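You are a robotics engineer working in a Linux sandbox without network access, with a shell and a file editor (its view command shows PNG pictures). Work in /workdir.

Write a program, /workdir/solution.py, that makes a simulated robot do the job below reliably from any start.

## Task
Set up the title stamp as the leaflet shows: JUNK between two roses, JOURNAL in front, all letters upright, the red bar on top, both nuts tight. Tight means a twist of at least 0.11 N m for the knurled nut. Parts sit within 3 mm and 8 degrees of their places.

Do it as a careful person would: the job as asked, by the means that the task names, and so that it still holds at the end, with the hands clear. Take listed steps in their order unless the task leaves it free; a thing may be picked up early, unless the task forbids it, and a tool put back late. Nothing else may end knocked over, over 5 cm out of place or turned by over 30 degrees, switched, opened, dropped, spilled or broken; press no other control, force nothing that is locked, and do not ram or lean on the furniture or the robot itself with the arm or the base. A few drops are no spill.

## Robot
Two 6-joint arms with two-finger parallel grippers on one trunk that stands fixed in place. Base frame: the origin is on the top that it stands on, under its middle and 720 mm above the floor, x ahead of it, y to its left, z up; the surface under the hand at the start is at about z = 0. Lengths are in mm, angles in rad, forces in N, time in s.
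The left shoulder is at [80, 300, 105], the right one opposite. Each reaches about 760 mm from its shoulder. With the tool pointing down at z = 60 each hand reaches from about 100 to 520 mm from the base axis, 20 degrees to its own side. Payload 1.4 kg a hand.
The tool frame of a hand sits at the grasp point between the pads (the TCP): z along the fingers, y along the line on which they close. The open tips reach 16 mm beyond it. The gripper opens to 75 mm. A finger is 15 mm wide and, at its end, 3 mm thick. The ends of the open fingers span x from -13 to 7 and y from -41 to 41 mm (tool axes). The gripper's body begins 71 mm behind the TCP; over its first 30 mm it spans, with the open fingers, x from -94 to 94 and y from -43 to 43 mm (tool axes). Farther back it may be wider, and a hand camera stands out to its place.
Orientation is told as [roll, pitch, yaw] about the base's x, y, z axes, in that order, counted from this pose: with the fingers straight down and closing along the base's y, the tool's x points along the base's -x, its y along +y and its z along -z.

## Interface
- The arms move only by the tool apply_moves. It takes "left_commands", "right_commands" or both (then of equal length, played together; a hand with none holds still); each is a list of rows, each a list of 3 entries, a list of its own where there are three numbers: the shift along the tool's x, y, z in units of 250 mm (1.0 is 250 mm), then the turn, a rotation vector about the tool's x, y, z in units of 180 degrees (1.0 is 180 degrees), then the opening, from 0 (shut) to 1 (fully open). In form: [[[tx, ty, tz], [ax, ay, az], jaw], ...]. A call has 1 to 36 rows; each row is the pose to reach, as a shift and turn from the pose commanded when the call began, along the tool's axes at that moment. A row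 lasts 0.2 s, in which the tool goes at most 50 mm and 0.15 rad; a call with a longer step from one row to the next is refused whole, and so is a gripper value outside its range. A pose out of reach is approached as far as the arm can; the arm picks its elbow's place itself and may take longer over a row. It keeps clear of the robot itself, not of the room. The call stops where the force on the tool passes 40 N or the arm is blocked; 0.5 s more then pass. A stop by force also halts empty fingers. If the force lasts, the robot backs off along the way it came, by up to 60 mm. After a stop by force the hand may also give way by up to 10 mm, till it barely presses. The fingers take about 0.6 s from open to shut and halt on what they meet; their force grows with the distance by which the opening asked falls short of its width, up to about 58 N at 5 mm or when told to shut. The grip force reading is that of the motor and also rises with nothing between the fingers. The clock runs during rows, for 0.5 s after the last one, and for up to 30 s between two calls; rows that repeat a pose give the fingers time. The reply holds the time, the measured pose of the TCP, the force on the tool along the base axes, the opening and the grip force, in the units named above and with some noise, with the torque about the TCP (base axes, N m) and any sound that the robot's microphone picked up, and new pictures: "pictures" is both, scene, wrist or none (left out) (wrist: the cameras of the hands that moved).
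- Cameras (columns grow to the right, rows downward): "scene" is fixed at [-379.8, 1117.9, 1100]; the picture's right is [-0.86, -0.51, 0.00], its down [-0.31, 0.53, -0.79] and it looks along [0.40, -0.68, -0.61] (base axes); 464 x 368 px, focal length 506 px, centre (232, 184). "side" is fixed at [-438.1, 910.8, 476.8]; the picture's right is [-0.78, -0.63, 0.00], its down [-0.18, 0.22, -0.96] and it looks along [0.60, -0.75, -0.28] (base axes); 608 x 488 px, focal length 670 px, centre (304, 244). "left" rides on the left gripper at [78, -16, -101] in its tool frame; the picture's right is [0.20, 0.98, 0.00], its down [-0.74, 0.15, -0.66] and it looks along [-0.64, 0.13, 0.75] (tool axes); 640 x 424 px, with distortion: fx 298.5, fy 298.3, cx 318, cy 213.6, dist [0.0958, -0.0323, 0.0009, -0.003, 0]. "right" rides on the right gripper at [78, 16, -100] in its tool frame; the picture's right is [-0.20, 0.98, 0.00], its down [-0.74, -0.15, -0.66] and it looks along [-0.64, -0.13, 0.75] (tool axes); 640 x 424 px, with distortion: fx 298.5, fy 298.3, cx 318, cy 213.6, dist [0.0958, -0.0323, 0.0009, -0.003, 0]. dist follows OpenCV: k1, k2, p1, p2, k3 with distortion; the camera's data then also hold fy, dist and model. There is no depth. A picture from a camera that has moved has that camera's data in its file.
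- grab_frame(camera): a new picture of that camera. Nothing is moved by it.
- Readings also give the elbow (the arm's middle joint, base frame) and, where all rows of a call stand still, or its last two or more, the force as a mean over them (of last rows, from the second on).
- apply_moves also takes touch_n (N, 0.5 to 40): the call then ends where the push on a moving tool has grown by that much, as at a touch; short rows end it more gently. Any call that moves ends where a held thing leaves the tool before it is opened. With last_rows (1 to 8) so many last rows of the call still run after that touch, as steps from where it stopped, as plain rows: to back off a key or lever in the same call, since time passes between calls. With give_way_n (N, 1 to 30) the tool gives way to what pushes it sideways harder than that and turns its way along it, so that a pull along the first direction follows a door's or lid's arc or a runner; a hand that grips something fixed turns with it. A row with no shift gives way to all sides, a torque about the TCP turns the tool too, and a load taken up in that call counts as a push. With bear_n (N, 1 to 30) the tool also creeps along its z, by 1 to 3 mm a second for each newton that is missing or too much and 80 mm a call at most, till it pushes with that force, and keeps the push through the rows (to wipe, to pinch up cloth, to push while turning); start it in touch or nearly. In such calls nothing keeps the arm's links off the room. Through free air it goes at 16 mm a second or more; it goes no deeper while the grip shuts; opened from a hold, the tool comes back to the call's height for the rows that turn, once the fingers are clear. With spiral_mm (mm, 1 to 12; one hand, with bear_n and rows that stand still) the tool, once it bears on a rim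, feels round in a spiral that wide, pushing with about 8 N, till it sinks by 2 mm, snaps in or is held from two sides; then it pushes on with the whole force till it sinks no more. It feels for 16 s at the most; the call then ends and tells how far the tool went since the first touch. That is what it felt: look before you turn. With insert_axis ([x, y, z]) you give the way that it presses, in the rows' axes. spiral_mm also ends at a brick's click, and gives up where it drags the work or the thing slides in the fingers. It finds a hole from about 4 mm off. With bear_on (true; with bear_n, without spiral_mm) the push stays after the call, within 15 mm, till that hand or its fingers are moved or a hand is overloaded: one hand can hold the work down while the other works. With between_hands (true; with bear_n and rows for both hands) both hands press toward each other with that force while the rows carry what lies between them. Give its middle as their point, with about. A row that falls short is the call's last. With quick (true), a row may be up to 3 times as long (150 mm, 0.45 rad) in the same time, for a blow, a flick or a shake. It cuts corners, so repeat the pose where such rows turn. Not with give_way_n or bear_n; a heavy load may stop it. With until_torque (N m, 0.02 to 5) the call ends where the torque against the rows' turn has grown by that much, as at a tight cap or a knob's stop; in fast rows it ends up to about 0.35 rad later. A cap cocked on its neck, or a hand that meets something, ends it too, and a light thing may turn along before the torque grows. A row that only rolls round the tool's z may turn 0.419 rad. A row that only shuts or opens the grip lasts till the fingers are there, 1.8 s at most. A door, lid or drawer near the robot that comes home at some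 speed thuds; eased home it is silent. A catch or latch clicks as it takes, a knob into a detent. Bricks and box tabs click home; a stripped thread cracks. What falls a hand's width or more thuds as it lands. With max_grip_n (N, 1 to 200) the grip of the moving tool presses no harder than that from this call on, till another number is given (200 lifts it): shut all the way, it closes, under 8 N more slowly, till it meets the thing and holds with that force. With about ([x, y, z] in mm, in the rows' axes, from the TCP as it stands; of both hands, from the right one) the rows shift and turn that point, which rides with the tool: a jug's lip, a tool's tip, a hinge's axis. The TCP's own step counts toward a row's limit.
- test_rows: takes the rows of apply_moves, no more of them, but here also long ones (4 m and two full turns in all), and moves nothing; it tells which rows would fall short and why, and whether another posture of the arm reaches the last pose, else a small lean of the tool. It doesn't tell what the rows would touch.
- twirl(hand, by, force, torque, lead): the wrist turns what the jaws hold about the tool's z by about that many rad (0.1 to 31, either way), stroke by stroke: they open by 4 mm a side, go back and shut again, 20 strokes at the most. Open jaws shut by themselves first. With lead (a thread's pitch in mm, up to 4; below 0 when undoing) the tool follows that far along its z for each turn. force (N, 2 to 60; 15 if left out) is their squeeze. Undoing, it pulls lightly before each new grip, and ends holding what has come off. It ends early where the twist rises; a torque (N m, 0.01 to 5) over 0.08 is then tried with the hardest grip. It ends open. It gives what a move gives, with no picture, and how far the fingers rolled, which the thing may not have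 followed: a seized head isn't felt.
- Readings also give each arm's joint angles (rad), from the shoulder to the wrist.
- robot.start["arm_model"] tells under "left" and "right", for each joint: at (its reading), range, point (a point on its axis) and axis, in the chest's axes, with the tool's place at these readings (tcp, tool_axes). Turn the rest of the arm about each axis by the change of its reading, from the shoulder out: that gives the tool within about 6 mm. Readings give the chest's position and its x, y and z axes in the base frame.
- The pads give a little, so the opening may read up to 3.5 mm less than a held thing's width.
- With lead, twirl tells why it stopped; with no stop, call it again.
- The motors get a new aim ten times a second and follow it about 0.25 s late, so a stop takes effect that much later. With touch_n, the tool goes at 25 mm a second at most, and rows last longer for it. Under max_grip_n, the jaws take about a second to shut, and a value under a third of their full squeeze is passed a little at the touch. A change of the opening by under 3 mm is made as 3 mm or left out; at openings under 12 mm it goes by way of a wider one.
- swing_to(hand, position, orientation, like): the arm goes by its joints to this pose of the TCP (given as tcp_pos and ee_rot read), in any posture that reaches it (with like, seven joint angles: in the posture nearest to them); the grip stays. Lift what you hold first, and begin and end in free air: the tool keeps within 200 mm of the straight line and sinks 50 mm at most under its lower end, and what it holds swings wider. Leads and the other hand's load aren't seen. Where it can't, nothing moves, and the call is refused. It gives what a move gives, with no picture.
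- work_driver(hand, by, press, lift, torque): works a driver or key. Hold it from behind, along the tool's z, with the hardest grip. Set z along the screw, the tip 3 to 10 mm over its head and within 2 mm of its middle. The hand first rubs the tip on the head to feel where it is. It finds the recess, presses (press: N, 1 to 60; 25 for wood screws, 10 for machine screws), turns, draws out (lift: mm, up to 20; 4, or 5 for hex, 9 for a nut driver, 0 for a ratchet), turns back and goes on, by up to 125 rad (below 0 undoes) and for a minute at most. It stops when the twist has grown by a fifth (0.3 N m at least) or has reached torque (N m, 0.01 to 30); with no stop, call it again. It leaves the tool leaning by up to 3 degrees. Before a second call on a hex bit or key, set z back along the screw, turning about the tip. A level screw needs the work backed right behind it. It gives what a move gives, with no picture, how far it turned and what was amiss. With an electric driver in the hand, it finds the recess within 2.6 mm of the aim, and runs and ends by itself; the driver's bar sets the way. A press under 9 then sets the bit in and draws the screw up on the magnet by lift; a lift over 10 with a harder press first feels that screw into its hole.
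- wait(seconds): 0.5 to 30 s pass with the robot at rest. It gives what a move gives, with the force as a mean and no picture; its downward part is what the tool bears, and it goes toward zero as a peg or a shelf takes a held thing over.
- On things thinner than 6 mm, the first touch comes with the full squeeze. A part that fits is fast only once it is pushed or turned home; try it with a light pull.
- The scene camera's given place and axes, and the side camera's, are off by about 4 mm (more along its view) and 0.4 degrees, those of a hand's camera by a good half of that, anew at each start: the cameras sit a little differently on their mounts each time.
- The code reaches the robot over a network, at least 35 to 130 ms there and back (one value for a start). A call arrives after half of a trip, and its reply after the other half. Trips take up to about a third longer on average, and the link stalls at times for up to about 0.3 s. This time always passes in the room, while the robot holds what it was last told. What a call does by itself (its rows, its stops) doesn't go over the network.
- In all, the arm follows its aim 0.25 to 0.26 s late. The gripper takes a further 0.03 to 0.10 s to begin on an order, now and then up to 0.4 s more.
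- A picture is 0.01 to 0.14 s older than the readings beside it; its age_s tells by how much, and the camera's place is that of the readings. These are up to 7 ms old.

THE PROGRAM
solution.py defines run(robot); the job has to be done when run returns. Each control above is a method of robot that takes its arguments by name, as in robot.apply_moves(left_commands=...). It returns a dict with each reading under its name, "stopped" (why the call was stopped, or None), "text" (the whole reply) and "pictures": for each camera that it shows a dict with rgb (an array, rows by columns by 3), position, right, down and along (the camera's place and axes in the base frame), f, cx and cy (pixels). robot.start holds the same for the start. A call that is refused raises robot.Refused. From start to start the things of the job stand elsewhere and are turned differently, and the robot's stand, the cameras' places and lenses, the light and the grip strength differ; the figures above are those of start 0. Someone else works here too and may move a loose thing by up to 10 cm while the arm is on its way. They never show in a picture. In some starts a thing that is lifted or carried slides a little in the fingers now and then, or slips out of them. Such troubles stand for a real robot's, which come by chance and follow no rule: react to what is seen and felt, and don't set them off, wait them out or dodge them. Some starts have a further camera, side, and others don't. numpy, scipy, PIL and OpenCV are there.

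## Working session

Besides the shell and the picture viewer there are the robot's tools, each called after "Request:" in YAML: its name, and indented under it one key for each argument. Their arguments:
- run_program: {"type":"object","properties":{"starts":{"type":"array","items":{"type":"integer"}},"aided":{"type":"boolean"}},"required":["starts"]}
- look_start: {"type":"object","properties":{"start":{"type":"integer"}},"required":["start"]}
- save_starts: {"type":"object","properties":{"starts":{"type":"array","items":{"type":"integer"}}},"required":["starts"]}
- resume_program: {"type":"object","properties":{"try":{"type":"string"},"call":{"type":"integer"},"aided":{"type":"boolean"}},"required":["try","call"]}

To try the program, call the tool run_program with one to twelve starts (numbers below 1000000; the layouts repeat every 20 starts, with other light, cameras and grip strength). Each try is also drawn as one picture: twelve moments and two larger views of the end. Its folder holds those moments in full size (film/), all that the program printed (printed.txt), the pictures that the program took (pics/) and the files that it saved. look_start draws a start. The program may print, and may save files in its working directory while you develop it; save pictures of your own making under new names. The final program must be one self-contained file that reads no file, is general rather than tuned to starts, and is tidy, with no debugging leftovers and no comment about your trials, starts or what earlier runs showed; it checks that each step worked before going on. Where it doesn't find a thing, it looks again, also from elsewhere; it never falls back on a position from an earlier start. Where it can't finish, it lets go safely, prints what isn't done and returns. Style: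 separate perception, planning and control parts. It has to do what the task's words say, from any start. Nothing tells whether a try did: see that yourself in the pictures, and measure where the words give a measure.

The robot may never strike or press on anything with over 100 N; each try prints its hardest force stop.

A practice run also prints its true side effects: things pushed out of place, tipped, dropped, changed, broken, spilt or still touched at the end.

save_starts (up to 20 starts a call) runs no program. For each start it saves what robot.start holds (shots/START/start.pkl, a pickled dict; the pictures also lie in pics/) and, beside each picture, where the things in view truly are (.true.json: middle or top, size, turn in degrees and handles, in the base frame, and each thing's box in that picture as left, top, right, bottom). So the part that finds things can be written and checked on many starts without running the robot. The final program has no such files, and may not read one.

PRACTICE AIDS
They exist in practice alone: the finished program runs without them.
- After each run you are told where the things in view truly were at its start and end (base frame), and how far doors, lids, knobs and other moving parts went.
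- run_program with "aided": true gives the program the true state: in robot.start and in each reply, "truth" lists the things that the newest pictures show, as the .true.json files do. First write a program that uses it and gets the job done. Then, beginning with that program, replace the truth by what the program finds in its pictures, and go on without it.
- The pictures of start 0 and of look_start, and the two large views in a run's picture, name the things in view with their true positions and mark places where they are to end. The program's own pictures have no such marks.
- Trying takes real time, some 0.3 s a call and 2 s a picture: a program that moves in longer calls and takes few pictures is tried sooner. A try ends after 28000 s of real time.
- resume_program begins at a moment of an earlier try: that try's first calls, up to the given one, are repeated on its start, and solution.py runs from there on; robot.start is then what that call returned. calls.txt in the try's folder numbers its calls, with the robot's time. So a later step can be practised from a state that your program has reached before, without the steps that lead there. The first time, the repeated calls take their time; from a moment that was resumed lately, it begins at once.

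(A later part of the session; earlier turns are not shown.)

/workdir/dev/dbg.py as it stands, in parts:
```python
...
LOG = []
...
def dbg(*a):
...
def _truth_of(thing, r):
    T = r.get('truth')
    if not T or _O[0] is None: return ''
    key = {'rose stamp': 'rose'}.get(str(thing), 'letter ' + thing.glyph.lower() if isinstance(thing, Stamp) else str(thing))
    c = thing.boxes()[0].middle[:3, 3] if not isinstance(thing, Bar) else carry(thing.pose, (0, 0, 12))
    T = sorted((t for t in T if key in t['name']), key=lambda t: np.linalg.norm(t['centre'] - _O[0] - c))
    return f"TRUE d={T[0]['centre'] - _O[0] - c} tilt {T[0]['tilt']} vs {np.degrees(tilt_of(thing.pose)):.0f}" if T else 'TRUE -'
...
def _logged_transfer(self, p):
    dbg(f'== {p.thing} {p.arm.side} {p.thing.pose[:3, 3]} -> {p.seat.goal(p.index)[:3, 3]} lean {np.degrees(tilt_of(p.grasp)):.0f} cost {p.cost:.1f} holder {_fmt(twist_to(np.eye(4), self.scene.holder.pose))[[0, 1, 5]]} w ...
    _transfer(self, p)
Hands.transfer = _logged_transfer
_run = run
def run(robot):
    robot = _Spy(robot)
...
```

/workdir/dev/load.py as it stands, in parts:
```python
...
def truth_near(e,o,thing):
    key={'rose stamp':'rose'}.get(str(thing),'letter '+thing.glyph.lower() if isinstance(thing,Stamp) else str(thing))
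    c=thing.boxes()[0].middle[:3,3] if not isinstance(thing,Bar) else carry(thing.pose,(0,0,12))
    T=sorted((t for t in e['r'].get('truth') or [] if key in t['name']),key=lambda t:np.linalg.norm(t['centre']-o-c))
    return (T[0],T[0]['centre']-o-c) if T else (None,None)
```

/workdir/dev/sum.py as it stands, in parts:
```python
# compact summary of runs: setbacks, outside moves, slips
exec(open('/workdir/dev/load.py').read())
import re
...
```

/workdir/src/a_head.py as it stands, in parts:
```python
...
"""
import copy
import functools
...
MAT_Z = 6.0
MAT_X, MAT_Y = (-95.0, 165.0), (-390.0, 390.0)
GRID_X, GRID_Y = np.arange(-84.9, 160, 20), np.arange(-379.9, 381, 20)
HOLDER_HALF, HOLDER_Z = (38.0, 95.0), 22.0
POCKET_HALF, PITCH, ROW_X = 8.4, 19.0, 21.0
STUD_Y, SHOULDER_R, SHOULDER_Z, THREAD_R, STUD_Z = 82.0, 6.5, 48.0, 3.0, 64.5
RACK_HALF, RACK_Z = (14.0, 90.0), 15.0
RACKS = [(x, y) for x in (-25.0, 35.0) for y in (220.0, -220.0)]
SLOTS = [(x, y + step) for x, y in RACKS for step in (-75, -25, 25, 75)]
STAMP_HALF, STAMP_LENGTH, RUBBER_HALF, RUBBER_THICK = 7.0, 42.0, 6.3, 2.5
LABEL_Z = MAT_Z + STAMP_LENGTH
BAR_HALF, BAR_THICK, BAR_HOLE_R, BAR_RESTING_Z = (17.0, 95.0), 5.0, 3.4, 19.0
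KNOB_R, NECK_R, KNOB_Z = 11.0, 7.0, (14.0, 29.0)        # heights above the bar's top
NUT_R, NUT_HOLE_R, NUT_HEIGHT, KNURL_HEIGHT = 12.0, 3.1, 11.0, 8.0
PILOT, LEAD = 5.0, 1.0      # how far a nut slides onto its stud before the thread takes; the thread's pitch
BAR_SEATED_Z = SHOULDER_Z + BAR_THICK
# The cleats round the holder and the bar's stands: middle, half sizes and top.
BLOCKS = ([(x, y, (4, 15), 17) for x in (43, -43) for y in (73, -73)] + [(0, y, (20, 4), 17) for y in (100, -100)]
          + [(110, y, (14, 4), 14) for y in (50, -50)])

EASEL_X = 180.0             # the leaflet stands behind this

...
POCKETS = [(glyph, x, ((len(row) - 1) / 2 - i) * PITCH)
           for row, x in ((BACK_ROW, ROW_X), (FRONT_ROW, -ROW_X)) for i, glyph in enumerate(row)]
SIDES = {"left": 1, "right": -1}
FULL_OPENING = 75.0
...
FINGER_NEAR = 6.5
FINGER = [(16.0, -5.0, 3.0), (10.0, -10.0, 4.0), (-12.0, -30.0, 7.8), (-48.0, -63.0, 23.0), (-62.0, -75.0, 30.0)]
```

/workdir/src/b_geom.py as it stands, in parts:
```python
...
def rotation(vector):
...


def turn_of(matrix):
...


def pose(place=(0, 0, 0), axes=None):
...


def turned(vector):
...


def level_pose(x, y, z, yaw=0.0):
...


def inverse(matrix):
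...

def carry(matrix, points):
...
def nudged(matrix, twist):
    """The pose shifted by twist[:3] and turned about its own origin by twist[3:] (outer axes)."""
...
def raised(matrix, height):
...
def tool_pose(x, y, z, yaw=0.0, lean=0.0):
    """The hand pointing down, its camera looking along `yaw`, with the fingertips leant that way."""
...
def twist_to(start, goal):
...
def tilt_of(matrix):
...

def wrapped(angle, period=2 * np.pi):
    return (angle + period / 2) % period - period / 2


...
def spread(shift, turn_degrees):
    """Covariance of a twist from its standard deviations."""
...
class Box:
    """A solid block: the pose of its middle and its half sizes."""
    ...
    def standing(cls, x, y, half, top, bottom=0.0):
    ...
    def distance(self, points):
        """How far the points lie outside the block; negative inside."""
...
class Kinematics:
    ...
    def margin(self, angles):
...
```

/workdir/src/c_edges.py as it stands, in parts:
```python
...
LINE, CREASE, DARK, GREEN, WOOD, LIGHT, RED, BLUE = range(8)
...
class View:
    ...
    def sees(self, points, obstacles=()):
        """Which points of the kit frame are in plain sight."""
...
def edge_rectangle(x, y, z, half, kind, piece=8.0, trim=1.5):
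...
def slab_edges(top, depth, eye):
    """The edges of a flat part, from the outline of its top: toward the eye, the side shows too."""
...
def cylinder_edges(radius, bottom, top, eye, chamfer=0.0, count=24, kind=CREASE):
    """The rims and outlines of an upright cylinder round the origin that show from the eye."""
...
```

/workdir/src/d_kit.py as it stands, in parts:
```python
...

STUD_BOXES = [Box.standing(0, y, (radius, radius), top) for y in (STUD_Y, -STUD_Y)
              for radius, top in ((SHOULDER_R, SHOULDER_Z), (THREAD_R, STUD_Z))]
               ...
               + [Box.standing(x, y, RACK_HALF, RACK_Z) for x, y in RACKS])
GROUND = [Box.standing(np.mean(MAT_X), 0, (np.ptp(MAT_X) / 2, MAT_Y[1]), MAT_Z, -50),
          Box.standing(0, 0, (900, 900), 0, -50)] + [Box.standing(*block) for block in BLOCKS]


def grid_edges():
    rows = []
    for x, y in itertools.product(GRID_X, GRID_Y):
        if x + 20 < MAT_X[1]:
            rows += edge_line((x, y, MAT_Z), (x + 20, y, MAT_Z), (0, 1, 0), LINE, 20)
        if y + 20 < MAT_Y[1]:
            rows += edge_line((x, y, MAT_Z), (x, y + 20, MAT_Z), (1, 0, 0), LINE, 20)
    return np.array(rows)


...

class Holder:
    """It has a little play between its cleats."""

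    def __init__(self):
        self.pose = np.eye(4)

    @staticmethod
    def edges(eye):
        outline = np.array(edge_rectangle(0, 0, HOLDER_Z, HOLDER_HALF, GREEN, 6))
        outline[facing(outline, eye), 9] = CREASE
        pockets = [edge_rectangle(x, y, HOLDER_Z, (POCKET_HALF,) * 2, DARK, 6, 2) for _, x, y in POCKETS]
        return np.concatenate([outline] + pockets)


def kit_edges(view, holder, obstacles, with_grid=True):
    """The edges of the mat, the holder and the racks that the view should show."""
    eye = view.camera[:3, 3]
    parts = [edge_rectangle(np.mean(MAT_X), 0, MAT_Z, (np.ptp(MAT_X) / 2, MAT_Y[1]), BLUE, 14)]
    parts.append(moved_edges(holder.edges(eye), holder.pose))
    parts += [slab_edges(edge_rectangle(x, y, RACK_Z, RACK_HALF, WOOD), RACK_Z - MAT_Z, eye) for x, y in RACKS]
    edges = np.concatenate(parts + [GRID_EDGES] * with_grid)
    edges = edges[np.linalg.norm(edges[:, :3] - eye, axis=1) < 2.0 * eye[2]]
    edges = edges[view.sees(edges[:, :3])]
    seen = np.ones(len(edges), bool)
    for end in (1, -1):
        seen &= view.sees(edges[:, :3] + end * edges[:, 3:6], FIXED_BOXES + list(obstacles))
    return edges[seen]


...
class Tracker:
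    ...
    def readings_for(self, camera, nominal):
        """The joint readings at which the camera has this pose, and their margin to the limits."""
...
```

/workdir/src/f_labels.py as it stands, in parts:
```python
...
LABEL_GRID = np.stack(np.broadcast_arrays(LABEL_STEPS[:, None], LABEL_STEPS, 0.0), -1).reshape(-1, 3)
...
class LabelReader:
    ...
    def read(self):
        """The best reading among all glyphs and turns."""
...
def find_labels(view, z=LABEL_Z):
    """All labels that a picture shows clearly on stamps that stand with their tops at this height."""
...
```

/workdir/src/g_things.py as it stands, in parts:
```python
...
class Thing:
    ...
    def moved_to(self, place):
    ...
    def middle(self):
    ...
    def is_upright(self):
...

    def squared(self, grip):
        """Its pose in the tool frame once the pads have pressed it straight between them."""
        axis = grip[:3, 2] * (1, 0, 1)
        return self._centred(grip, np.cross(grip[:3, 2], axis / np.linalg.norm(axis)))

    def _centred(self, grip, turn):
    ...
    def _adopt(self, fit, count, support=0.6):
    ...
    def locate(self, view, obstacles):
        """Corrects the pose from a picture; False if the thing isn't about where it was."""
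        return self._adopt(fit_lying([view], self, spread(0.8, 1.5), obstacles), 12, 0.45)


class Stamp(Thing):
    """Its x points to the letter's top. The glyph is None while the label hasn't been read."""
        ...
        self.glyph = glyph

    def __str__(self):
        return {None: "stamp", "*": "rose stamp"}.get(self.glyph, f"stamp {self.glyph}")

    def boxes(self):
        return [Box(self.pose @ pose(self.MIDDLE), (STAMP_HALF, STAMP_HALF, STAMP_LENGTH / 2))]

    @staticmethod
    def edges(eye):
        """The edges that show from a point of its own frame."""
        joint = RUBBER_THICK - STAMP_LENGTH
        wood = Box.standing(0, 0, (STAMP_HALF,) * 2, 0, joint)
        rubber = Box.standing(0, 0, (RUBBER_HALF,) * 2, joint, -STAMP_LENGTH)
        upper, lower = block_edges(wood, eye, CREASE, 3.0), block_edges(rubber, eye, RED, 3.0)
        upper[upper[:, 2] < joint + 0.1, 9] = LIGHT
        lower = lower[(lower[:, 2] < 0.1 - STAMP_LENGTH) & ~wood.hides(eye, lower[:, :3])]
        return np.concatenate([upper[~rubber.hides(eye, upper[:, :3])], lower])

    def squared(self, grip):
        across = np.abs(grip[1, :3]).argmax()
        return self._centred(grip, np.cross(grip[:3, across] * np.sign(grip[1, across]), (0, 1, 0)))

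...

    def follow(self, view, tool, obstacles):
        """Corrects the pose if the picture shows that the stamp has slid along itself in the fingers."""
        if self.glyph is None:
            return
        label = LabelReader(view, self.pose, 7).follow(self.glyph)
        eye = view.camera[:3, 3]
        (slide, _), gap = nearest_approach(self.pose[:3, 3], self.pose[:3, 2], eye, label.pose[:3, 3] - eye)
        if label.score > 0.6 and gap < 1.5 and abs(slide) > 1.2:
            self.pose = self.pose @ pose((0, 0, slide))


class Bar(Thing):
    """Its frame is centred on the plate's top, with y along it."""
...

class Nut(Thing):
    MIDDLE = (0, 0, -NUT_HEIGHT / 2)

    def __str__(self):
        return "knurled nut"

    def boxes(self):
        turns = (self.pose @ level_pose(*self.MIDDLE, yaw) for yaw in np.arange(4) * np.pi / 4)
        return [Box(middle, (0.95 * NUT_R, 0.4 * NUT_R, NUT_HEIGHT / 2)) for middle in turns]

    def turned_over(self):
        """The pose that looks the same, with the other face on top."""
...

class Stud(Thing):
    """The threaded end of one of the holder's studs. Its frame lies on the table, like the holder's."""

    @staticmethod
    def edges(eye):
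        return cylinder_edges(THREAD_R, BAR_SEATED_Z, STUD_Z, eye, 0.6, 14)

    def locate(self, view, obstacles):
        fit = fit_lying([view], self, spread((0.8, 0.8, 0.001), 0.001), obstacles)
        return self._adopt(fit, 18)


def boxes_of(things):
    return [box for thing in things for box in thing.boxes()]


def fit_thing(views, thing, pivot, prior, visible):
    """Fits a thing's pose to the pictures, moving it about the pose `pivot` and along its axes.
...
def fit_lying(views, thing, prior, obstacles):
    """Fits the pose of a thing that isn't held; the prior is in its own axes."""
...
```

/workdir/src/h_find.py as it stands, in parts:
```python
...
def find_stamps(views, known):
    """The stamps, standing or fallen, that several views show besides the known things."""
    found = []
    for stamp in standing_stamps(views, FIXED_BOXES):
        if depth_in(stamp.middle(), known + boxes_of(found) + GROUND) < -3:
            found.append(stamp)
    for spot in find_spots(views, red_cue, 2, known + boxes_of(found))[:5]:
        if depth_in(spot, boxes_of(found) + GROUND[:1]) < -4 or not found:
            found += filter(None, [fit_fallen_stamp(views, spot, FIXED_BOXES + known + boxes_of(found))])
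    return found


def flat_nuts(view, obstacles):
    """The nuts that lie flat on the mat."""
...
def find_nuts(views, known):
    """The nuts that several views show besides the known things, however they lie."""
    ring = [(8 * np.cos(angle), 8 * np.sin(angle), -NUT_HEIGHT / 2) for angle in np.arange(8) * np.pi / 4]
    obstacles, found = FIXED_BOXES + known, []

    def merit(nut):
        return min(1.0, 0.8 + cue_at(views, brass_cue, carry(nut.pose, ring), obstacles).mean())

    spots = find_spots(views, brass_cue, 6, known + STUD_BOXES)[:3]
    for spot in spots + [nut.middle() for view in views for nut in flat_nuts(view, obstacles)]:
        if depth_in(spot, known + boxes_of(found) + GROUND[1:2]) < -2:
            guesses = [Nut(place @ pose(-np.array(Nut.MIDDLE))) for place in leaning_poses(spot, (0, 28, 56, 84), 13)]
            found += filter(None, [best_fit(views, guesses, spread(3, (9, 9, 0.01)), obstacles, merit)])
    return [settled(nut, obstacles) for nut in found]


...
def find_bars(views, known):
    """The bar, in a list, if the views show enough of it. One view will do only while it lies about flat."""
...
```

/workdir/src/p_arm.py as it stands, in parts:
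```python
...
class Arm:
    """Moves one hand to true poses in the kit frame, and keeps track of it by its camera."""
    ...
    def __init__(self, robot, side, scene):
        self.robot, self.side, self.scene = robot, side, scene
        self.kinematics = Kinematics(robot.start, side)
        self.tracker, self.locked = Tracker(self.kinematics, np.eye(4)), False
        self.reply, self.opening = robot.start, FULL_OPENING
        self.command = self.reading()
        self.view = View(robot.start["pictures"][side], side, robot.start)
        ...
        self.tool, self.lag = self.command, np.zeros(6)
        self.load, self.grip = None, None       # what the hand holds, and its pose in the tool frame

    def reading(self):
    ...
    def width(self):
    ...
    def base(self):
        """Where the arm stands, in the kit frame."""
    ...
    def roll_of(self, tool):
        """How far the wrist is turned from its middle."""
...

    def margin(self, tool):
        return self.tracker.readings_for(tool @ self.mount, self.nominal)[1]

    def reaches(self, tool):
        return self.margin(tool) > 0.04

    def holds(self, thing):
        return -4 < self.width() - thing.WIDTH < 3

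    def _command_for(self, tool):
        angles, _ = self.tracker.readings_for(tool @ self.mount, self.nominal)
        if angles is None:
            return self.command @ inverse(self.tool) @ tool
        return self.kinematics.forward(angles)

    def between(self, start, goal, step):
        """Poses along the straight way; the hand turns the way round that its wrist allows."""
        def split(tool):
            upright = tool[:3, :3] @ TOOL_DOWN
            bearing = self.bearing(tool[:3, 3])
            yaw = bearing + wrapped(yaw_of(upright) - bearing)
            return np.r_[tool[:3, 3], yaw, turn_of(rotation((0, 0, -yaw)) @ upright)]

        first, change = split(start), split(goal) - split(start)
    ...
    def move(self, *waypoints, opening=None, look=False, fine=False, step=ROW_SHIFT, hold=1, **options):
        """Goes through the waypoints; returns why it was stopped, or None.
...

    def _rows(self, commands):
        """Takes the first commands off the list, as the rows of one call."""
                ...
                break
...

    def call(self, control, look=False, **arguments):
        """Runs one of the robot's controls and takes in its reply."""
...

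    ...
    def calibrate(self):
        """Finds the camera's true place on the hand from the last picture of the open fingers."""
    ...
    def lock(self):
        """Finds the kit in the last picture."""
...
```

```bash
cd /workdir; python3 - <<'E'
p='/workdir/src/d_kit.py'; s=open(p).read()
s=s.replace(s[s.index('class Holder:'):s.index('def kit_edges')],'')
s=s.replace('''GROUND = [Box.standing(np.mean(MAT_X), 0, (np.ptp(MAT_X) / 2, MAT_Y[1]), MAT_Z, -50),
          Box.standing(0, 0, (900, 900), 0, -50)] + [Box.standing(*block) for block in BLOCKS]
''','')
old=s[s.index('STUD_BOXES = '):s.index('def grid_edges')]
s=s.replace(old,'''TABLE = Box.standing(0, 0, (900, 900), 0, -50)
MAT = Box.standing(np.mean(MAT_X), 0, (np.ptp(MAT_X) / 2, MAT_Y[1]), MAT_Z, -50)
EASEL = Box(pose((EASEL_X, 0, 0)) @ turned((0, EASEL_LEAN, 0)) @ pose((50, 0, 150)), (50, 230, 190))
STUD_BOXES = [Box.standing(0, y, (radius, radius), top) for y in (STUD_Y, -STUD_Y)
              for radius, top in ((SHOULDER_R, SHOULDER_Z), (THREAD_R, STUD_Z))]
FIXED_BOXES = (STUD_BOXES + [Box.standing(0, 0, HOLDER_HALF, HOLDER_Z)] + [Box.standing(*block) for block in BLOCKS]
               + [Box.standing(x, y, RACK_HALF, RACK_Z) for x, y in RACKS])
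GROUND = [TABLE, MAT]


''')
open(p,'w').write(s)

p='/workdir/src/a_head.py'; s=open(p).read()
s=s.replace("EASEL_X = 180.0             # the leaflet stands behind this","EASEL_X, EASEL_LEAN = 180.0, 0.33       # the leaflet stands behind this, leaning back")
s=s.replace("NUT_R, NUT_HOLE_R, NUT_HEIGHT, KNURL_HEIGHT = 12.0, 3.1, 11.0, 8.0","NUT_R, NUT_HOLE_R, NUT_HEIGHT = 12.0, 3.1, 11.0")
s=s.replace("BAR_SEATED_Z = SHOULDER_Z + BAR_THICK\n","BAR_SEATED_Z = SHOULDER_Z + BAR_THICK\nNUT_STARTED_Z, NUT_DOWN_Z = STUD_Z - PILOT + NUT_HEIGHT, BAR_SEATED_Z + NUT_HEIGHT\n")
s=s.replace("SLOTS = [(x, y + step) for x, y in RACKS for step in (-75, -25, 25, 75)]\n","")
open(p,'w').write(s)

p='/workdir/src/b_geom.py'; s=open(p).read()
s=s.replace('''def wrapped(''','''def slant_of(tool):
    """How far the hand points away from straight down."""
    return np.pi - tilt_of(tool)


def aligning(direction, goal):
    """The least turn that brings one direction onto another."""
    axis = np.cross(direction, goal)
    return axis * np.arctan2(np.linalg.norm(axis), np.dot(direction, goal)) / (np.linalg.norm(axis) + 1e-12)


def plan_distance(point, other):
    """The distance between two points as seen from above."""
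    return np.linalg.norm(np.subtract(point[:2], other[:2]))


def wrapped(''')
open(p,'w').write(s)

p='/workdir/src/h_find.py'; s=open(p).read()
s=s.replace("boxes_of(found) + GROUND[:1]) < -4 or not found:","boxes_of(found) + [TABLE]) < -4:").replace("GROUND[1:2]","[TABLE]")
s+='''FINDERS = {Stamp: find_stamps, Bar: find_bars, Nut: find_nuts}


'''
open(p,'w').write(s)

p='/workdir/src/g_things.py'; s=open(p).read()
s=s.replace('''        axis = grip[:3, 2] * (1, 0, 1)
        return self._centred(grip, np.cross(grip[:3, 2], axis / np.linalg.norm(axis)))
''','''        return self._centred(grip, aligning(grip[:3, 2], grip[:3, 2] * (1, 0, 1)))
''').replace("np.cross(grip[:3, across] * np.sign(grip[1, across]), (0, 1, 0))","aligning(grip[:3, across], (0, grip[1, across], 0))")
s=s.replace('''        return self._adopt(fit_lying([view], self, spread(0.8, 1.5), obstacles), 12, 0.45)
''','''        fit = fit_thing([view], self, pose(self.middle()), spread((0.8, 0.8, 0.2), (0.2, 0.2, 1.5)),
                        lambda _, points: view.sees(points, obstacles))
        return self._adopt(fit, 12, 0.45)
''')
s=s.replace('''    def follow(self, view, tool, obstacles):
        """Corrects the pose if the picture shows that the nut has slid''','''    def locate_on_stud(self, view, doubt):
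        """Like locate, for a nut on its stud whose height is known to within `doubt`."""
        return self._adopt(fit_lying([view], self, spread((0.6, 0.6, doubt), 0.1), []), 20, 0.45)

    def follow(self, view, tool, obstacles):
        """Corrects the pose if the picture shows that the nut has slid''')
old=s[s.index('class Stud(Thing)'):s.index('def boxes_of')]
new='''class Holder(Thing):
    """Its frame lies on the table. It has a little play between its cleats."""

    def __init__(self):
        super().__init__(np.eye(4))

    @staticmethod
    def edges(eye):
        outline = slab_edges(edge_rectangle(0, 0, HOLDER_Z, HOLDER_HALF, GREEN, 6), HOLDER_Z - MAT_Z, eye)
        pockets = [edge_rectangle(x, y, HOLDER_Z, (POCKET_HALF,) * 2, DARK, 6, 2) for _, x, y in POCKETS]
        return np.concatenate([outline] + pockets)

    def locate(self, view, obstacles):
        fit = fit_lying([view], self, spread((0.4, 0.4, 0.001), (0.001, 0.001, 0.2)), FIXED_BOXES + obstacles)
        ends = np.array([(0, STUD_Y, 0), (0, -STUD_Y, 0)])
        return np.abs(carry(fit.pose, ends) - ends).max() < HOLDER_PLAY and self._adopt(fit, 25, 0.5)


class Stud(Thing):
    """The threaded end of one of the holder's studs. Its frame lies on the table."""

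    @staticmethod
    def edges(eye):
        return cylinder_edges(THREAD_R, BAR_SEATED_Z, STUD_Z, eye, 0.6, 14)

    def locate(self, view, obstacles):
        in_sight = view.sees([carry(self.pose, (0, 0, STUD_Z + 3))], obstacles).all()
        return in_sight and self._adopt(fit_lying([view], self, spread((0.8, 0.8, 0.001), 0.001), obstacles), 16)


'''
s=s.replace(old,new)
open(p,'w').write(s)
p='/workdir/src/a_head.py'; s=open(p).read()
s=s.replace("HOLDER_HALF, HOLDER_Z = (38.0, 95.0), 22.0","HOLDER_HALF, HOLDER_Z, HOLDER_PLAY = (38.0, 95.0), 22.0, 1.8")
open(p,'w').write(s)
E
cat > src/m_scene.py <<'E'
# ======================================================================================
# What is known of the loose things
# ======================================================================================

class Scene:
    """The loose things where they were last seen, and those that have gone from there."""

    def __init__(self):
        self.holder, self.things, self.missing = Holder(), [], []

    def all_of(self, kind):
        return [thing for thing in self.things if isinstance(thing, kind)]

    def near(self, kind, point, radius):
        return next((thing for thing in self.all_of(kind) if plan_distance(thing.middle(), point) < radius), None)

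    def boxes(self, but=None):
        return boxes_of(thing for thing in self.things if thing is not but)

    def obstacles(self, but=None):
        return FIXED_BOXES + self.boxes(but)

    def locate(self, thing, view):
        return thing.locate(view, self.obstacles(but=thing))

    def forget(self, thing):
        self.things.remove(thing)
        self.missing.append(thing)

    def add(self, thing):
        """Enters a thing that has been found, and strikes off the missing one that it may be."""
        self.things.append(thing)
        alike = [other for other in self.missing if other.may_be(thing)]
        if alike:
            former = min(alike, key=lambda other: plan_distance(other.middle(), thing.middle()))
            self.missing.remove(former)
            thing.inherit(former)

    def take_in(self, view):
        """Enters the things that one picture shows standing as they should."""
        found = [Stamp(label.pose, label.glyph) for label in find_labels(view)] + flat_nuts(view, self.obstacles())
        if not self.all_of(Bar):
            found += find_bars([view], self.boxes())
        for thing in found:
            if not self.near(type(thing), thing.middle(), 10):
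                self.add(thing)


E
python3 - <<'E'
p='/workdir/src/g_things.py'; s=open(p).read()
s=s.replace('''    def squared(self, grip):
        """Its pose in the tool''','''    def may_be(self, other):
        return type(other) is type(self)

    def inherit(self, former):
        """Takes over what no picture shows from the entry that it had before it went missing."""

    def squared(self, grip):
        """Its pose in the tool''')
s=s.replace('''    def squared(self, grip):
        across''','''    def may_be(self, other):
        return super().may_be(other) and (self.glyph == other.glyph or None in (self.glyph, other.glyph))

    def squared(self, grip):
        across''')
s=s.replace('''    @staticmethod
    def edges(eye):
        faces = [z for''','''    def inherit(self, former):
        if np.linalg.norm(self.middle() - former.middle()) < 15 and self.pose[:3, 2] @ former.pose[:3, 2] < -0.7:
            self.pose = self.turned_over()

    @staticmethod
    def edges(eye):
        faces = [z for''')
s=s.replace('''class Nut(Thing):
''','''class Nut(Thing):
    """Both its faces look alike, but its thread takes only with the right one on top."""
''')
open(p,'w').write(s)
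E
cat > src/n_plan.py <<'E'
# ======================================================================================
# Planning: grasps and places
# ======================================================================================

CARRY_Z = LABEL_Z + 8.0         # nothing of the hand or its load travels lower than this
SURROUNDS = GROUND + [EASEL]
MOST_SLANT, MOST_ROLL = np.radians(49), 2.05
SPOTS = list(itertools.product((-70.0, 75.0, 115.0), np.arange(-330.0, 331, 30)))      # to set things down on


class Grasp:
    """The tool's pose in a thing's frame, the thing's width there, and how much wider the hand opens for it."""

    def __init__(self, place, width, room, cost):
        self.pose, self.width, self.room, self.cost = place, width, room, cost


def grasps_at(frame, width, pads, yaws, leans, rooms=(16,), yaw_cost=0.0):
    """Grasps that bring one of some points of the pads to the origin of a frame of the thing.

    Shallow grasps and those with little room cost more.
    """
    return [Grasp(frame @ tool_pose(0, 0, 0, yaw, np.radians(lean)) @ pose((-x, 0, -z)), width, room,
                  yaw_cost * abs(np.sin(yaw)) + max(0, z - 12) ** 2 / 8 + max(0, 12 - room) / 2)
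            for (x, z), yaw, lean, room in itertools.product(pads, np.arange(yaws) * 2 * np.pi / yaws, leans, rooms)]


class Handling:
    """How one kind of thing is taken and set down.

    grasps: for when it stands upright. rescue: grasps for when it has fallen.
    lying: its tilt when it lies on its side. rocking: the tilts from which it drops back upright.
    grip: the squeeze. slack: how much the hand opens to let it go. lift: how far it is raised straight up.
    marks: the points of it that have to meet their places.
    """

    def __init__(self, grasps, rescue, lying, rocking, grip, slack, lift, marks):
        self.grasps, self.rescue, self.lying, self.rocking = grasps, rescue, np.radians(lying), np.radians(rocking)
        self.grip, self.slack, self.lift, self.marks = grip, slack, lift, np.array(marks, float)


ALL_LEANS, RESCUE_PADS, RESCUE_ROOMS = range(-180, 180, 6), [(0, 11), (0, 14.5), (0, 18.5)], (12, 5)
HANDLING = {
    Stamp: Handling(
        grasps_at(pose((0, 0, -5)), 2 * STAMP_HALF, [(-2, 11), (-3.5, 11), (-5, 11)], 4, (0, 8, 16)),
        [grasp for z in (-6, -13, -21, -29, -35)
         for grasp in grasps_at(pose((0, 0, z)), 2 * STAMP_HALF, RESCUE_PADS, 4, ALL_LEANS, RESCUE_ROOMS)]
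        + grasps_at(pose(Stamp.MIDDLE) @ turned((np.pi / 2, 0, 0)), STAMP_LENGTH, RESCUE_PADS, 2, ALL_LEANS,
                    RESCUE_ROOMS),
        lying=90, rocking=(0, 3, 6, 9), grip=30, slack=6, lift=50, marks=[(0, 0, -STAMP_LENGTH)]),
    Bar: Handling(
        grasps_at(pose(Bar.MIDDLE), 2 * KNOB_R, [(-2, 7)], 8, (0, 10, 20, -10, -20), yaw_cost=8),
        grasps_at(pose(Bar.MIDDLE), 2 * KNOB_R, RESCUE_PADS[:2], 2, ALL_LEANS, RESCUE_ROOMS),
        lying=102, rocking=(0, 12, 24, 36, 48), grip=40, slack=12, lift=25,
        marks=[(0, y, -BAR_THICK) for y in (STUD_Y, -STUD_Y)]),
    Nut: Handling(
        grasps_at(pose((0, 0, -4)), 2 * NUT_R, [(0, 12)], 12, (0, 10), (14,)),
        grasps_at(pose(Nut.MIDDLE), 2 * NUT_R, RESCUE_PADS[:2] + [(0, 16)], 12, ALL_LEANS, RESCUE_ROOMS),
        lying=90, rocking=(0, 6, 12, 18), grip=30, slack=10, lift=25, marks=[(0, 0, -NUT_HEIGHT)]),
}


class Seat:
    """A place for a thing: its poses there (all equally good), given in the frame of `on` or of the kit.

    depth: how far the thing goes in below the rim. play: how far off it may be at the rim.
    height: from how high above its place it comes straight down.
    """

    def __init__(self, place, turns=1, on=None, depth=0.0, play=2.0, height=12.0):
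        self.places = [place @ level_pose(0, 0, 0, i * 2 * np.pi / turns) for i in range(turns)]
        self.on, self.depth, self.play, self.height = on, depth, play, height

    def goal(self, index=0):
        return self.places[index] if self.on is None else self.on.pose @ self.places[index]

    def holds(self, thing, shift, turn):
        """Whether the thing is in this place to within a shift and a turn."""
        misses = [twist_to(thing.pose, self.goal(index)) for index in range(len(self.places))]
        return any(np.linalg.norm(miss[:3]) < shift and np.linalg.norm(miss[3:]) < turn for miss in misses)


class Pocket(Seat):
    def __init__(self, glyph, x, y, holder):
        super().__init__(pose((x, y, LABEL_Z)), 4 if glyph == "*" else 1, holder, HOLDER_Z - MAT_Z, 0.65,
                         CARRY_Z - MAT_Z)
        self.glyph = glyph

    def is_filled_by(self, stamp):
        return stamp.glyph == self.glyph and self.holds(stamp, 2.6, np.radians(5.5))


def bar_seat(holder):
    return Seat(pose((0, 0, BAR_SEATED_Z)), 2, holder, STUD_Z - SHOULDER_Z, 0.5, 27)


def nut_seat(holder, y):
    """The nut comes down from high enough for the stud to show under it."""
    return Seat(pose((0, 0, NUT_STARTED_Z)), 12, Stud(holder.pose @ pose((0, y, 0))), PILOT, 0.4, 32)


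@functools.lru_cache
def hand_points(opening):
    """Points on the fingers and on the underside of the gripper's body, in the tool frame."""
    heights, far, thick = np.transpose(FINGER[::-1])
    fingers = [(x, sign * (opening / 2 + y), z) for z in np.arange(16, -63, -3.0) for sign in (1, -1)
               for x in np.linspace(np.interp(z, heights, far), FINGER_NEAR, 6)
               for y in (0, np.interp(z, heights, thick))]
    body = itertools.product(np.linspace(-94, 94, 25), np.linspace(-43, 43, 12), [-71])
    front = itertools.product([-94], np.linspace(-43, 43, 12), [-81, -91, -101])
    camera = itertools.product(np.linspace(55, 105, 6), np.linspace(-45, 45, 10), [-85, -105, -125])
    return np.array([*fingers, *body, *front, *camera])


def thing_points(thing, place):
    return np.concatenate([box.points() for box in thing.moved_to(place).boxes()])


def clearance(points, obstacles, enough=8.0):
    """The least distance between the points and the obstacles, or `enough` if it is more."""
    least = enough
    low, high = points.min(0) - enough, points.max(0) + enough
    for box in obstacles:
        if (box.high > low).all() and (box.low < high).all():
            least = box.distance(points[points[:, 2] < box.top + enough]).min(initial=least)
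    return least


def stance_cost(arm, tool, opening, obstacles):
    """How awkward it is for the hand to stand there; infinite where it would touch something."""
    roll, slant = abs(arm.roll_of(tool)), slant_of(tool)
    if roll > MOST_ROLL or slant > MOST_SLANT:
        return np.inf
    points = carry(tool, hand_points(opening))
    room = clearance(points, obstacles, 4.0)
    if room < 0.5:
        return np.inf
    stretch = plan_distance(tool[:3, 3], arm.base()) / 380
    cramp = max(0, 100 - np.linalg.norm(points[:, :2] - arm.base()[:2], axis=1).min()) / 25
    return 0.5 * (4 - room) ** 2 + (roll / 1.5) ** 4 + 5 * slant + stretch ** 4 + cramp ** 2


def resting(thing, spot, axes):
    """The pose with these axes in which the thing touches the mat, its middle over the spot."""
    place = pose(-axes @ thing.MIDDLE, axes)
    return pose((*spot, MAT_Z - thing_points(thing, place)[:, 2].min())) @ place


def free_places(thing, spot, axes, turns, obstacles):
    """The poses, turned all ways round, in which the thing can rest on this spot with room round it."""
    place = resting(thing, (0, 0), axes)
    points = thing_points(thing, place)
    others = [box for box in obstacles if box.top > MAT_Z]
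    moves = (level_pose(*spot, 0, i * 2 * np.pi / turns) for i in range(turns))
    return [move @ place for move in moves if clearance(carry(move, points), others, 15) >= 15]


# ======================================================================================
# Planning: transfers
# ======================================================================================

class Transfer:
    """One way for one arm to take a thing to a seat."""

    def __init__(self, cost, arm, thing, grasp, seat, index=0):
        self.cost, self.arm, self.thing, self.grasp, self.seat, self.index = cost, arm, thing, grasp, seat, index

    def is_in_reach(self):
        pick, put = self.thing.pose @ self.grasp.pose, self.seat.goal(self.index) @ self.grasp.pose
        tools = raised(put, self.seat.height), raised(pick, HANDLING[type(self.thing)].lift), put, pick
        return all(map(self.arm.reaches, tools)) and all(map(self.arm.clears_body, (put, pick)))


def pick_cost(arm, thing, grasp, obstacles):
    return grasp.cost + stance_cost(arm, thing.pose @ grasp.pose, grasp.width + grasp.room, obstacles)


def put_cost(arm, thing, grasp, place, obstacles):
    openings = grasp.width, grasp.width + HANDLING[type(thing)].slack
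    return max(stance_cost(arm, place @ grasp.pose, opening, obstacles) for opening in openings)


def plan_transfer(arms, thing, seat, obstacles):
    """The best way to take an upright thing to the seat without setting it down in between, or None."""
    options = []
    for arm, grasp in itertools.product(arms, HANDLING[type(thing)].grasps):
        cost = pick_cost(arm, thing, grasp, obstacles)
        for index in range(len(seat.places) if cost < np.inf else 0):
            total = cost + put_cost(arm, thing, grasp, seat.goal(index), obstacles)
            options.append(Transfer(total, arm, thing, grasp, seat, index))
    options = sorted((option for option in options if option.cost < np.inf), key=lambda option: option.cost)
    return next((option for option in options if option.is_in_reach()), None)


def plan_relay(arms, thing, seat, obstacles):
    """A way to set an upright thing on the mat so that it can then be taken to the seat, if one is given."""
    def detour(spot):
        way = plan_distance(thing.middle(), spot) + (plan_distance(seat.goal()[:3, 3], spot) if seat else 0)
        return way + 3 * max(plan_distance(arm.base(), spot) for arm in arms)

    spots = (free_places(thing, spot, np.eye(3), 4, obstacles) for spot in sorted(SPOTS, key=detour))
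    for places in itertools.islice(filter(None, spots), 12):
        options = []
        for place in places:
            first = plan_transfer(arms, thing, Seat(place), obstacles)
            second = first and seat and plan_transfer(arms, thing.moved_to(place), seat, obstacles)
            if first and (second or not seat):
                first.cost += second.cost + 4 if second else 0
                options.append(first)
        if options:
            return min(options, key=lambda option: option.cost)
    return None


def plan_next(arms, scene, things, seats):
    """The next move toward filling the first seat, from things that would all do for all the seats."""
    def best(thing, seat):
        obstacles = SURROUNDS + scene.obstacles(but=thing)
        return plan_transfer(arms, thing, seat, obstacles) or plan_relay(arms, thing, seat, obstacles)

    plans = [[best(thing, seat) for thing in things] for seat in seats[:len(things)]]
    choices = [[row[i] for row, i in zip(plans, order)]
               for order in itertools.permutations(range(len(things)), len(plans))]
    choices = [choice for choice in choices if choice and choice[0]]
    return min(choices, key=lambda choice: sum(plan.cost if plan else 99 for plan in choice), default=[None])[0]


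def rescue_moves(arms, thing, tilt, rocking, obstacles):
    """Ways to take a fallen thing and set it on the mat at this tilt, give or take the rocking; best first.

    The hand's closing line is level when it lets go, and the thing is tilted about that line.
    """
    options = []
    for grasp in HANDLING[type(thing)].rescue:
        slant, closing = slant_of(thing.pose @ grasp.pose), grasp.pose[:3, 1]
        lengthwise = abs(closing[2]) > 0.5
        if slant > MOST_SLANT or (lengthwise and not tilt):
            continue
        axes = np.eye(3)[:2] if lengthwise else [closing]
        for axis, way, extra in itertools.product(axes, (1, -1), {*rocking, *-np.array(rocking)}):
            attitude = rotation(axis * way * (tilt + extra))
            put_slant = slant_of(attitude @ grasp.pose[:3, :3])
            if put_slant < MOST_SLANT and (tilt or way > 0) and not (lengthwise and extra):
                cost = grasp.cost + 2 * lengthwise + 8 * (slant ** 2 + put_slant ** 2) + 2 * abs(extra) / max(
                    rocking[-1], 0.1)
                options.append((cost, grasp, attitude))
    picks = []
    for cost, grasp, attitude in sorted(options, key=lambda option: option[0]):
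        tool = resting(thing, (0, 0), attitude) @ grasp.pose
        if carry(tool, hand_points(grasp.width))[:, 2].min() > MAT_Z + 1.5:
            costs = [(cost + pick_cost(arm, thing, grasp, obstacles), arm) for arm in arms]
            picks += [(total, arm, grasp, attitude) for total, arm in costs
                      if total < np.inf and arm.reaches(raised(thing.pose @ grasp.pose, HANDLING[type(thing)].lift))]
        if len(picks) > 30:
            break
    for cost, arm, grasp, attitude in sorted(picks, key=lambda pick: pick[0])[:5]:
        bench = (115, 260 * SIDES[arm.side])
        for spot in sorted(SPOTS, key=lambda spot: plan_distance(spot, bench))[:10]:
            moves = [Transfer(cost + put_cost(arm, thing, grasp, place, obstacles), arm, thing, grasp, Seat(place))
                     for place in free_places(thing, spot, attitude, 12, obstacles)]
            yield from (move for move in sorted(moves, key=lambda move: move.cost)
                        if move.cost < np.inf and move.is_in_reach())


def plan_righting(arms, thing, obstacles):
    """The next move toward standing a fallen thing up, or None.

    The hand takes it leaning one way and sets it down leaning the other, which makes a quarter
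    turn at the most. Where there is no room for that, it first lays it in the open.
    """
    handling = HANDLING[type(thing)]

    def turn(fallen):
        if tilt_of(fallen.pose) < handling.lying + np.radians(28):
            return next(rescue_moves(arms, fallen, 0, handling.rocking, obstacles), None)
        return next(rescue_moves(arms, fallen, handling.lying, np.radians((0, 6, 9)), obstacles), None)

    def shift():
        tilt = np.pi if tilt_of(thing.pose) > np.radians(150) else handling.lying
        moves = itertools.islice(rescue_moves(arms, thing, tilt, (0,), obstacles), 40)
        return next((move for move in moves if turn(thing.moved_to(move.seat.goal()))), None)

    return turn(thing) or shift()


def plan_set_down(arm, obstacles):
    """A free place nearby for what the hand holds, upright or else as it is held; None if there is none."""
    spots = sorted(SPOTS, key=lambda spot: plan_distance(spot, arm.tool[:3, 3]))
    for axes, spot in itertools.product((np.eye(3), arm.load.pose[:3, :3]), spots[:25]):
        for place in free_places(arm.load, spot, axes, 8, obstacles):
            tool = place @ inverse(arm.grip)
            if (stance_cost(arm, tool, round(arm.width() + 12), obstacles) < 6 + 5 * slant_of(tool)
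                    and arm.reaches(raised(tool, 12)) and arm.clears_body(tool)):
                return Seat(place)
    return None


# ======================================================================================
# Planning: routes and places to look from
# ======================================================================================

def eased(arm, tool):
    """The pose, with the hand leant away from its arm as far as it takes to reach it."""
    bearing = arm.bearing(tool[:3, 3])
    for lean in np.arange(0, 0.6, 0.05):
        leant = nudged(tool, np.r_[0, 0, 0, lean * np.sin(bearing), -lean * np.cos(bearing), 0])
        if arm.reaches(leant):
            return leant
    return tool


def plan_route(arm, goal, obstacles):
    """Waypoints that lead up, across and down to the goal, clear of everything."""
    points = hand_points(round(max(arm.opening, arm.width())))
    if arm.load:
        points = np.concatenate([points, thing_points(arm.load, arm.grip)])
    for floor in np.arange(CARRY_Z, CARRY_Z + 70, 6):
        ends = [eased(arm, raised(tool, max(0, floor - carry(tool, points)[:, 2].min()))) for tool in (arm.tool, goal)]
        if all(clearance(carry(tool, points), obstacles) > 6 for tool in [ends[0]] + arm.between(*ends, 8)):
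            break
    way = [end for end, near in zip(ends, (arm.tool, goal)) if np.linalg.norm(twist_to(end, near)[:3]) > 2]
    return way + [goal]


def plan_look(arms, point, roll=None):
    """The arm and the pose from which to look at a point, with the wrist turned by `roll` or as suits."""
    arm = min(arms, key=lambda arm: plan_distance(arm.base(), point))
    bearing = arm.bearing(point)
    yaw = np.clip(0, bearing - 1.0, bearing + 1.0) if roll is None else bearing + roll
    for ahead in np.arange(0, 130, 20):
        tool = eased(arm, tool_pose(point[0] + ahead - 5 * np.cos(yaw), point[1] - 5 * np.sin(yaw), 130, yaw))
        if plan_distance(tool[:3, 3], arm.base()) > 150 and arm.reaches(tool) and arm.clears_body(tool):
            return arm, tool
    return None


E
python3 - <<'E'
p='/workdir/src/p_arm.py'; s=open(p).read()
s=s.replace('''        self.load, self.grip = None, None       # what the hand holds, and its pose in the tool frame
''','''        self.load, self.grip, self.span = None, None, 0.0       # what it holds, that pose in the tool frame, its width
''')
old=s[s.index("    def margin(self, tool):"):s.index("    def _command_for")]
new='''    def reaches(self, tool):
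        return self.tracker.readings_for(tool @ self.mount, self.nominal)[1] > 0.04

    def clears_body(self, tool):
        """Whether the hand keeps clear of the robot's own body there, with some room to spare."""
        points = carry(tool, hand_points(FULL_OPENING))[:, :2]
        posts = self.base()[:2], inverse(self.tracker.kit)[:2, 3]
        gap, post = min(((np.linalg.norm(points - post, axis=1).min(), post) for post in posts), key=lambda p: p[0])
        if gap > 110:
            return True
        inward = np.r_[post - tool[:2, 3], 0] / plan_distance(post, tool[:3, 3])
        clear = tool_pose(*(self.base()[:2] + (280, 0)), 130)
        way = self.between(self.tool, clear, np.inf) + self.between(clear, pose(10 * inward) @ tool, np.inf)
        rows = [self._row(self.command, self._command_for(stage)) for stage in way[::-6][::-1]]
        return f"{len(rows)} (row" not in self.robot.test_rows(**{self.side + "_commands": rows})["text"]

    def holds(self, width):
        return -4 < self.width() - width < 3

'''
s=s.replace(old,new)
old=s[s.index("    def _rows(self, commands):"):s.index("    def call(")]
new='''    def _row(self, origin, command):
        relative = inverse(origin) @ command
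        return [(relative[:3, 3] / 250).tolist(), (turn_of(relative) / np.pi).tolist(),
                float(self.opening / FULL_OPENING)]

    def _rows(self, commands):
        """Takes the first commands off the list, as the rows of one call."""
        origin, rows = self.command, []
        while commands and len(rows) < self.ROWS:
            twist = twist_to(self.command, commands[0])
            excess = max(np.linalg.norm(twist[:3]) / 48, np.linalg.norm(twist[3:]) / 0.145)
            self.command = commands.pop(0) if excess <= 1 else nudged(self.command, twist / excess)
            rows.append(self._row(origin, self.command))
            if np.linalg.norm(rows[-1][1]) > 0.9:
                break
        return rows

'''
s=s.replace(old,new)
open(p,'w').write(s)
E
cat > src/q_skills.py <<'E'
# ======================================================================================
# Control: taking, seating and screwing
# ======================================================================================

class Setback(Exception):
    """A step went wrong in a way that looking again and starting it anew may mend."""


class Hands:
    """Both arms; one works while the other keeps out of its way."""
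    FIRST_LOOKS = [(270, 110, -0.3), (270, 30, -0.3), (220, 110, -0.6), (330, 110, -0.3), (270, 200, -0.6)]
    STROKE, MOST_STROKES = 3.1, 24
    RUN_GRIP, RUN_TORQUE, FINAL_GRIP, FINAL_TORQUE = 15, 0.12, 30, 0.22

    def __init__(self, robot, scene):
        self.scene, self.busy = scene, None
        self.arms = [Arm(robot, side, scene) for side in SIDES]

    def find_bearings(self):
        """Has each arm measure its camera's mount and find the kit."""
        for arm in self.arms:
            sign = SIDES[arm.side]
            calibrated = arm.calibrate()
            self.use(arm)
            for x, y, yaw in self.FIRST_LOOKS:
                arm.move(tool_pose(x, sign * y, 150, sign * yaw), opening=0 if calibrated else None, look=True)
                calibrated = calibrated or arm.calibrate()
                if calibrated and arm.lock():
                    break
            else:
                raise Setback(f"the {arm.side} hand's camera doesn't find the holder")

    def use(self, arm):
        """Parks the arm that worked last, unless it is this one."""
        busy, self.busy = self.busy, None
        if busy and busy is not arm:
            home = inverse(busy.tracker.kit) @ tool_pose(215, SIDES[busy.side] * 320, 140)
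            busy.move(*plan_route(busy, home, self.scene.obstacles()))
        self.busy = arm

    def travel(self, arm, goal, opening=None):
        self.use(arm)
        if opening is not None:
            arm.opening = opening
        stopped = arm.move(*plan_route(arm, goal, self.scene.obstacles(but=arm.load)), look=True)
        self.check_hold(arm)
        if stopped:
            raise Setback(stopped)

    def look_at(self, point, rolls=(None,)):
        """Pictures of a point, taken with the wrist at each of these turns as far as that can be done."""
        views = []
        for roll in rolls:
            plan = plan_look(self.arms, point, roll)
            if plan:
                self.travel(*plan, opening=0)
                views += [plan[0].view] * plan[0].view.fitted
        return views

    def check_hold(self, arm):
        if arm.load and not arm.holds(arm.span):
            thing, arm.load = arm.load, None
            self.scene.forget(thing)
            raise Setback(f"the {thing} slipped out")

    def take(self, arm, thing, grasp):
        handling = HANDLING[type(thing)]

        def miss(height):
            return np.abs(twist_to(arm.tool, raised(thing.pose @ grasp.pose, height)))

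        def approach(height, tolerance, **options):
            for _ in range(4):
                if (miss(height) < (tolerance, tolerance, 2 * tolerance, 0.05, 0.05, 0.05)).all():
                    return
                arm.move(raised(thing.pose @ grasp.pose, height), fine=True, look=True, **options)
                self.scene.locate(thing, arm.view)
            if miss(height)[:3].max() > 3 * tolerance:
                raise Setback(f"the hand can't get at the {thing}")

        def sight():
            if not self.scene.locate(thing, arm.view):
                self.scene.forget(thing)
                raise Setback(f"the {thing} isn't where it was")

        def note_grip():
            arm.grip = thing.squared(inverse(arm.tool) @ thing.pose)
            thing.pose = arm.tool @ arm.grip

        self.travel(arm, raised(thing.pose @ grasp.pose, 25), opening=grasp.width + grasp.room)
        sight()
        approach(25, 3.5)
        if grasp.room < 10:
            approach(14, 1.0, touch_n=10)
        approach(0, 1.1, touch_n=10)
        before = arm.tool
        arm.move(opening=0, look=True, max_grip_n=handling.grip)
        if not arm.holds(grasp.width):
            self.scene.forget(thing)
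            raise Setback(f"the hand missed the {thing}")
        if arm.tool[2, 3] - before[2, 3] > 0.8:     # it may have lifted the thing by an unknown part of that
            arm.move(opening=grasp.width + min(handling.slack, grasp.room))
            arm.move(opening=0, look=True, max_grip_n=handling.grip)
        note_grip()
        self.scene.locate(thing, arm.view)
        note_grip()
        arm.load, arm.span = thing, grasp.width
        arm.move(raised(arm.tool, handling.lift), fine=True, step=15, look=True)
        self.review(arm)

    def review(self, arm, seat=None):
        """After a move with a load: where the load, the holder and the seat now are."""
        self.check_hold(arm)
        arm.load.follow(arm.view, arm.tool, self.scene.obstacles(but=arm.load))
        arm.grip = inverse(arm.tool) @ arm.load.pose
        for target in {self.scene.holder, seat and seat.on} - {None}:
            target.locate(arm.view, self.scene.boxes())

    def insert(self, arm, seat, index):
        """Brings the load over a seat that it has to go into or onto, and lets it in."""
        thing, marks = arm.load, HANDLING[type(arm.load)].marks
        aside = np.zeros(3)

        def tool_at(height):
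            return pose(aside + (0, 0, height)) @ seat.goal(index) @ inverse(arm.grip)

        def offsets():
            return carry(thing.pose, marks) - carry(seat.goal(index), marks) - aside

        def go(height, **options):
            arm.move(tool_at(height), fine=True, look=True, **options)
            self.review(arm, seat)

        def align(height, tolerance, **options):
            for _ in range(7):
                if np.abs(offsets()[:, :2]).max() < tolerance and np.abs(offsets()[:, 2] - height).max() < 2.5:
                    return
                go(height, **options)

        def is_in():
            return offsets()[:, 2].max() < max(seat.depth - 3, 2.0)

        self.travel(arm, tool_at(seat.height))
        self.review(arm, seat)
        for attempt, shift in enumerate(((0, 0), (0, 0), (0.9, 0), (-0.9, 0), (0, 0.9), (0, -0.9))):
            align(seat.height, 2.5)
            aside = arm.tool[:3, :2] @ shift * (1, 1, 0)
            align(seat.depth + 3, seat.play, touch_n=8)
            go(-1, touch_n=8)
            if not is_in() and attempt % 2 and offsets()[:, 2].min() < seat.depth + 3:
                arm.move(hold=10, look=True, bear_n=4, spiral_mm=3)
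                self.review(arm, seat)
            if is_in():
                break
            if offsets()[:, 2].min() > seat.depth + 5 and attempt:
                raise Setback(f"something is in the way of the {thing}")
        else:
            raise Setback(f"the {thing} won't go into its place")
        aside = np.zeros(3)
        for _ in range(2):
            if offsets()[:, 2].max() > 2.5:
                go(-1, touch_n=10)

    def set_down(self, arm, seat):
        """Lowers the load onto the mat till it touches."""
        def tool_at(height):
            return raised(seat.goal(), height) @ inverse(arm.grip)

        self.travel(arm, tool_at(seat.height))
        self.review(arm)
        arm.move(tool_at(seat.height), fine=True, look=True)
        for _ in range(3):
            before = arm.tool
            arm.move(tool_at(-7), fine=True, touch_n=7, step=5)
            if before[2, 3] - arm.tool[2, 3] < 1.5 or arm.tool[2, 3] < tool_at(1)[2, 3]:
                break
        self.check_hold(arm)

    def let_go(self, arm):
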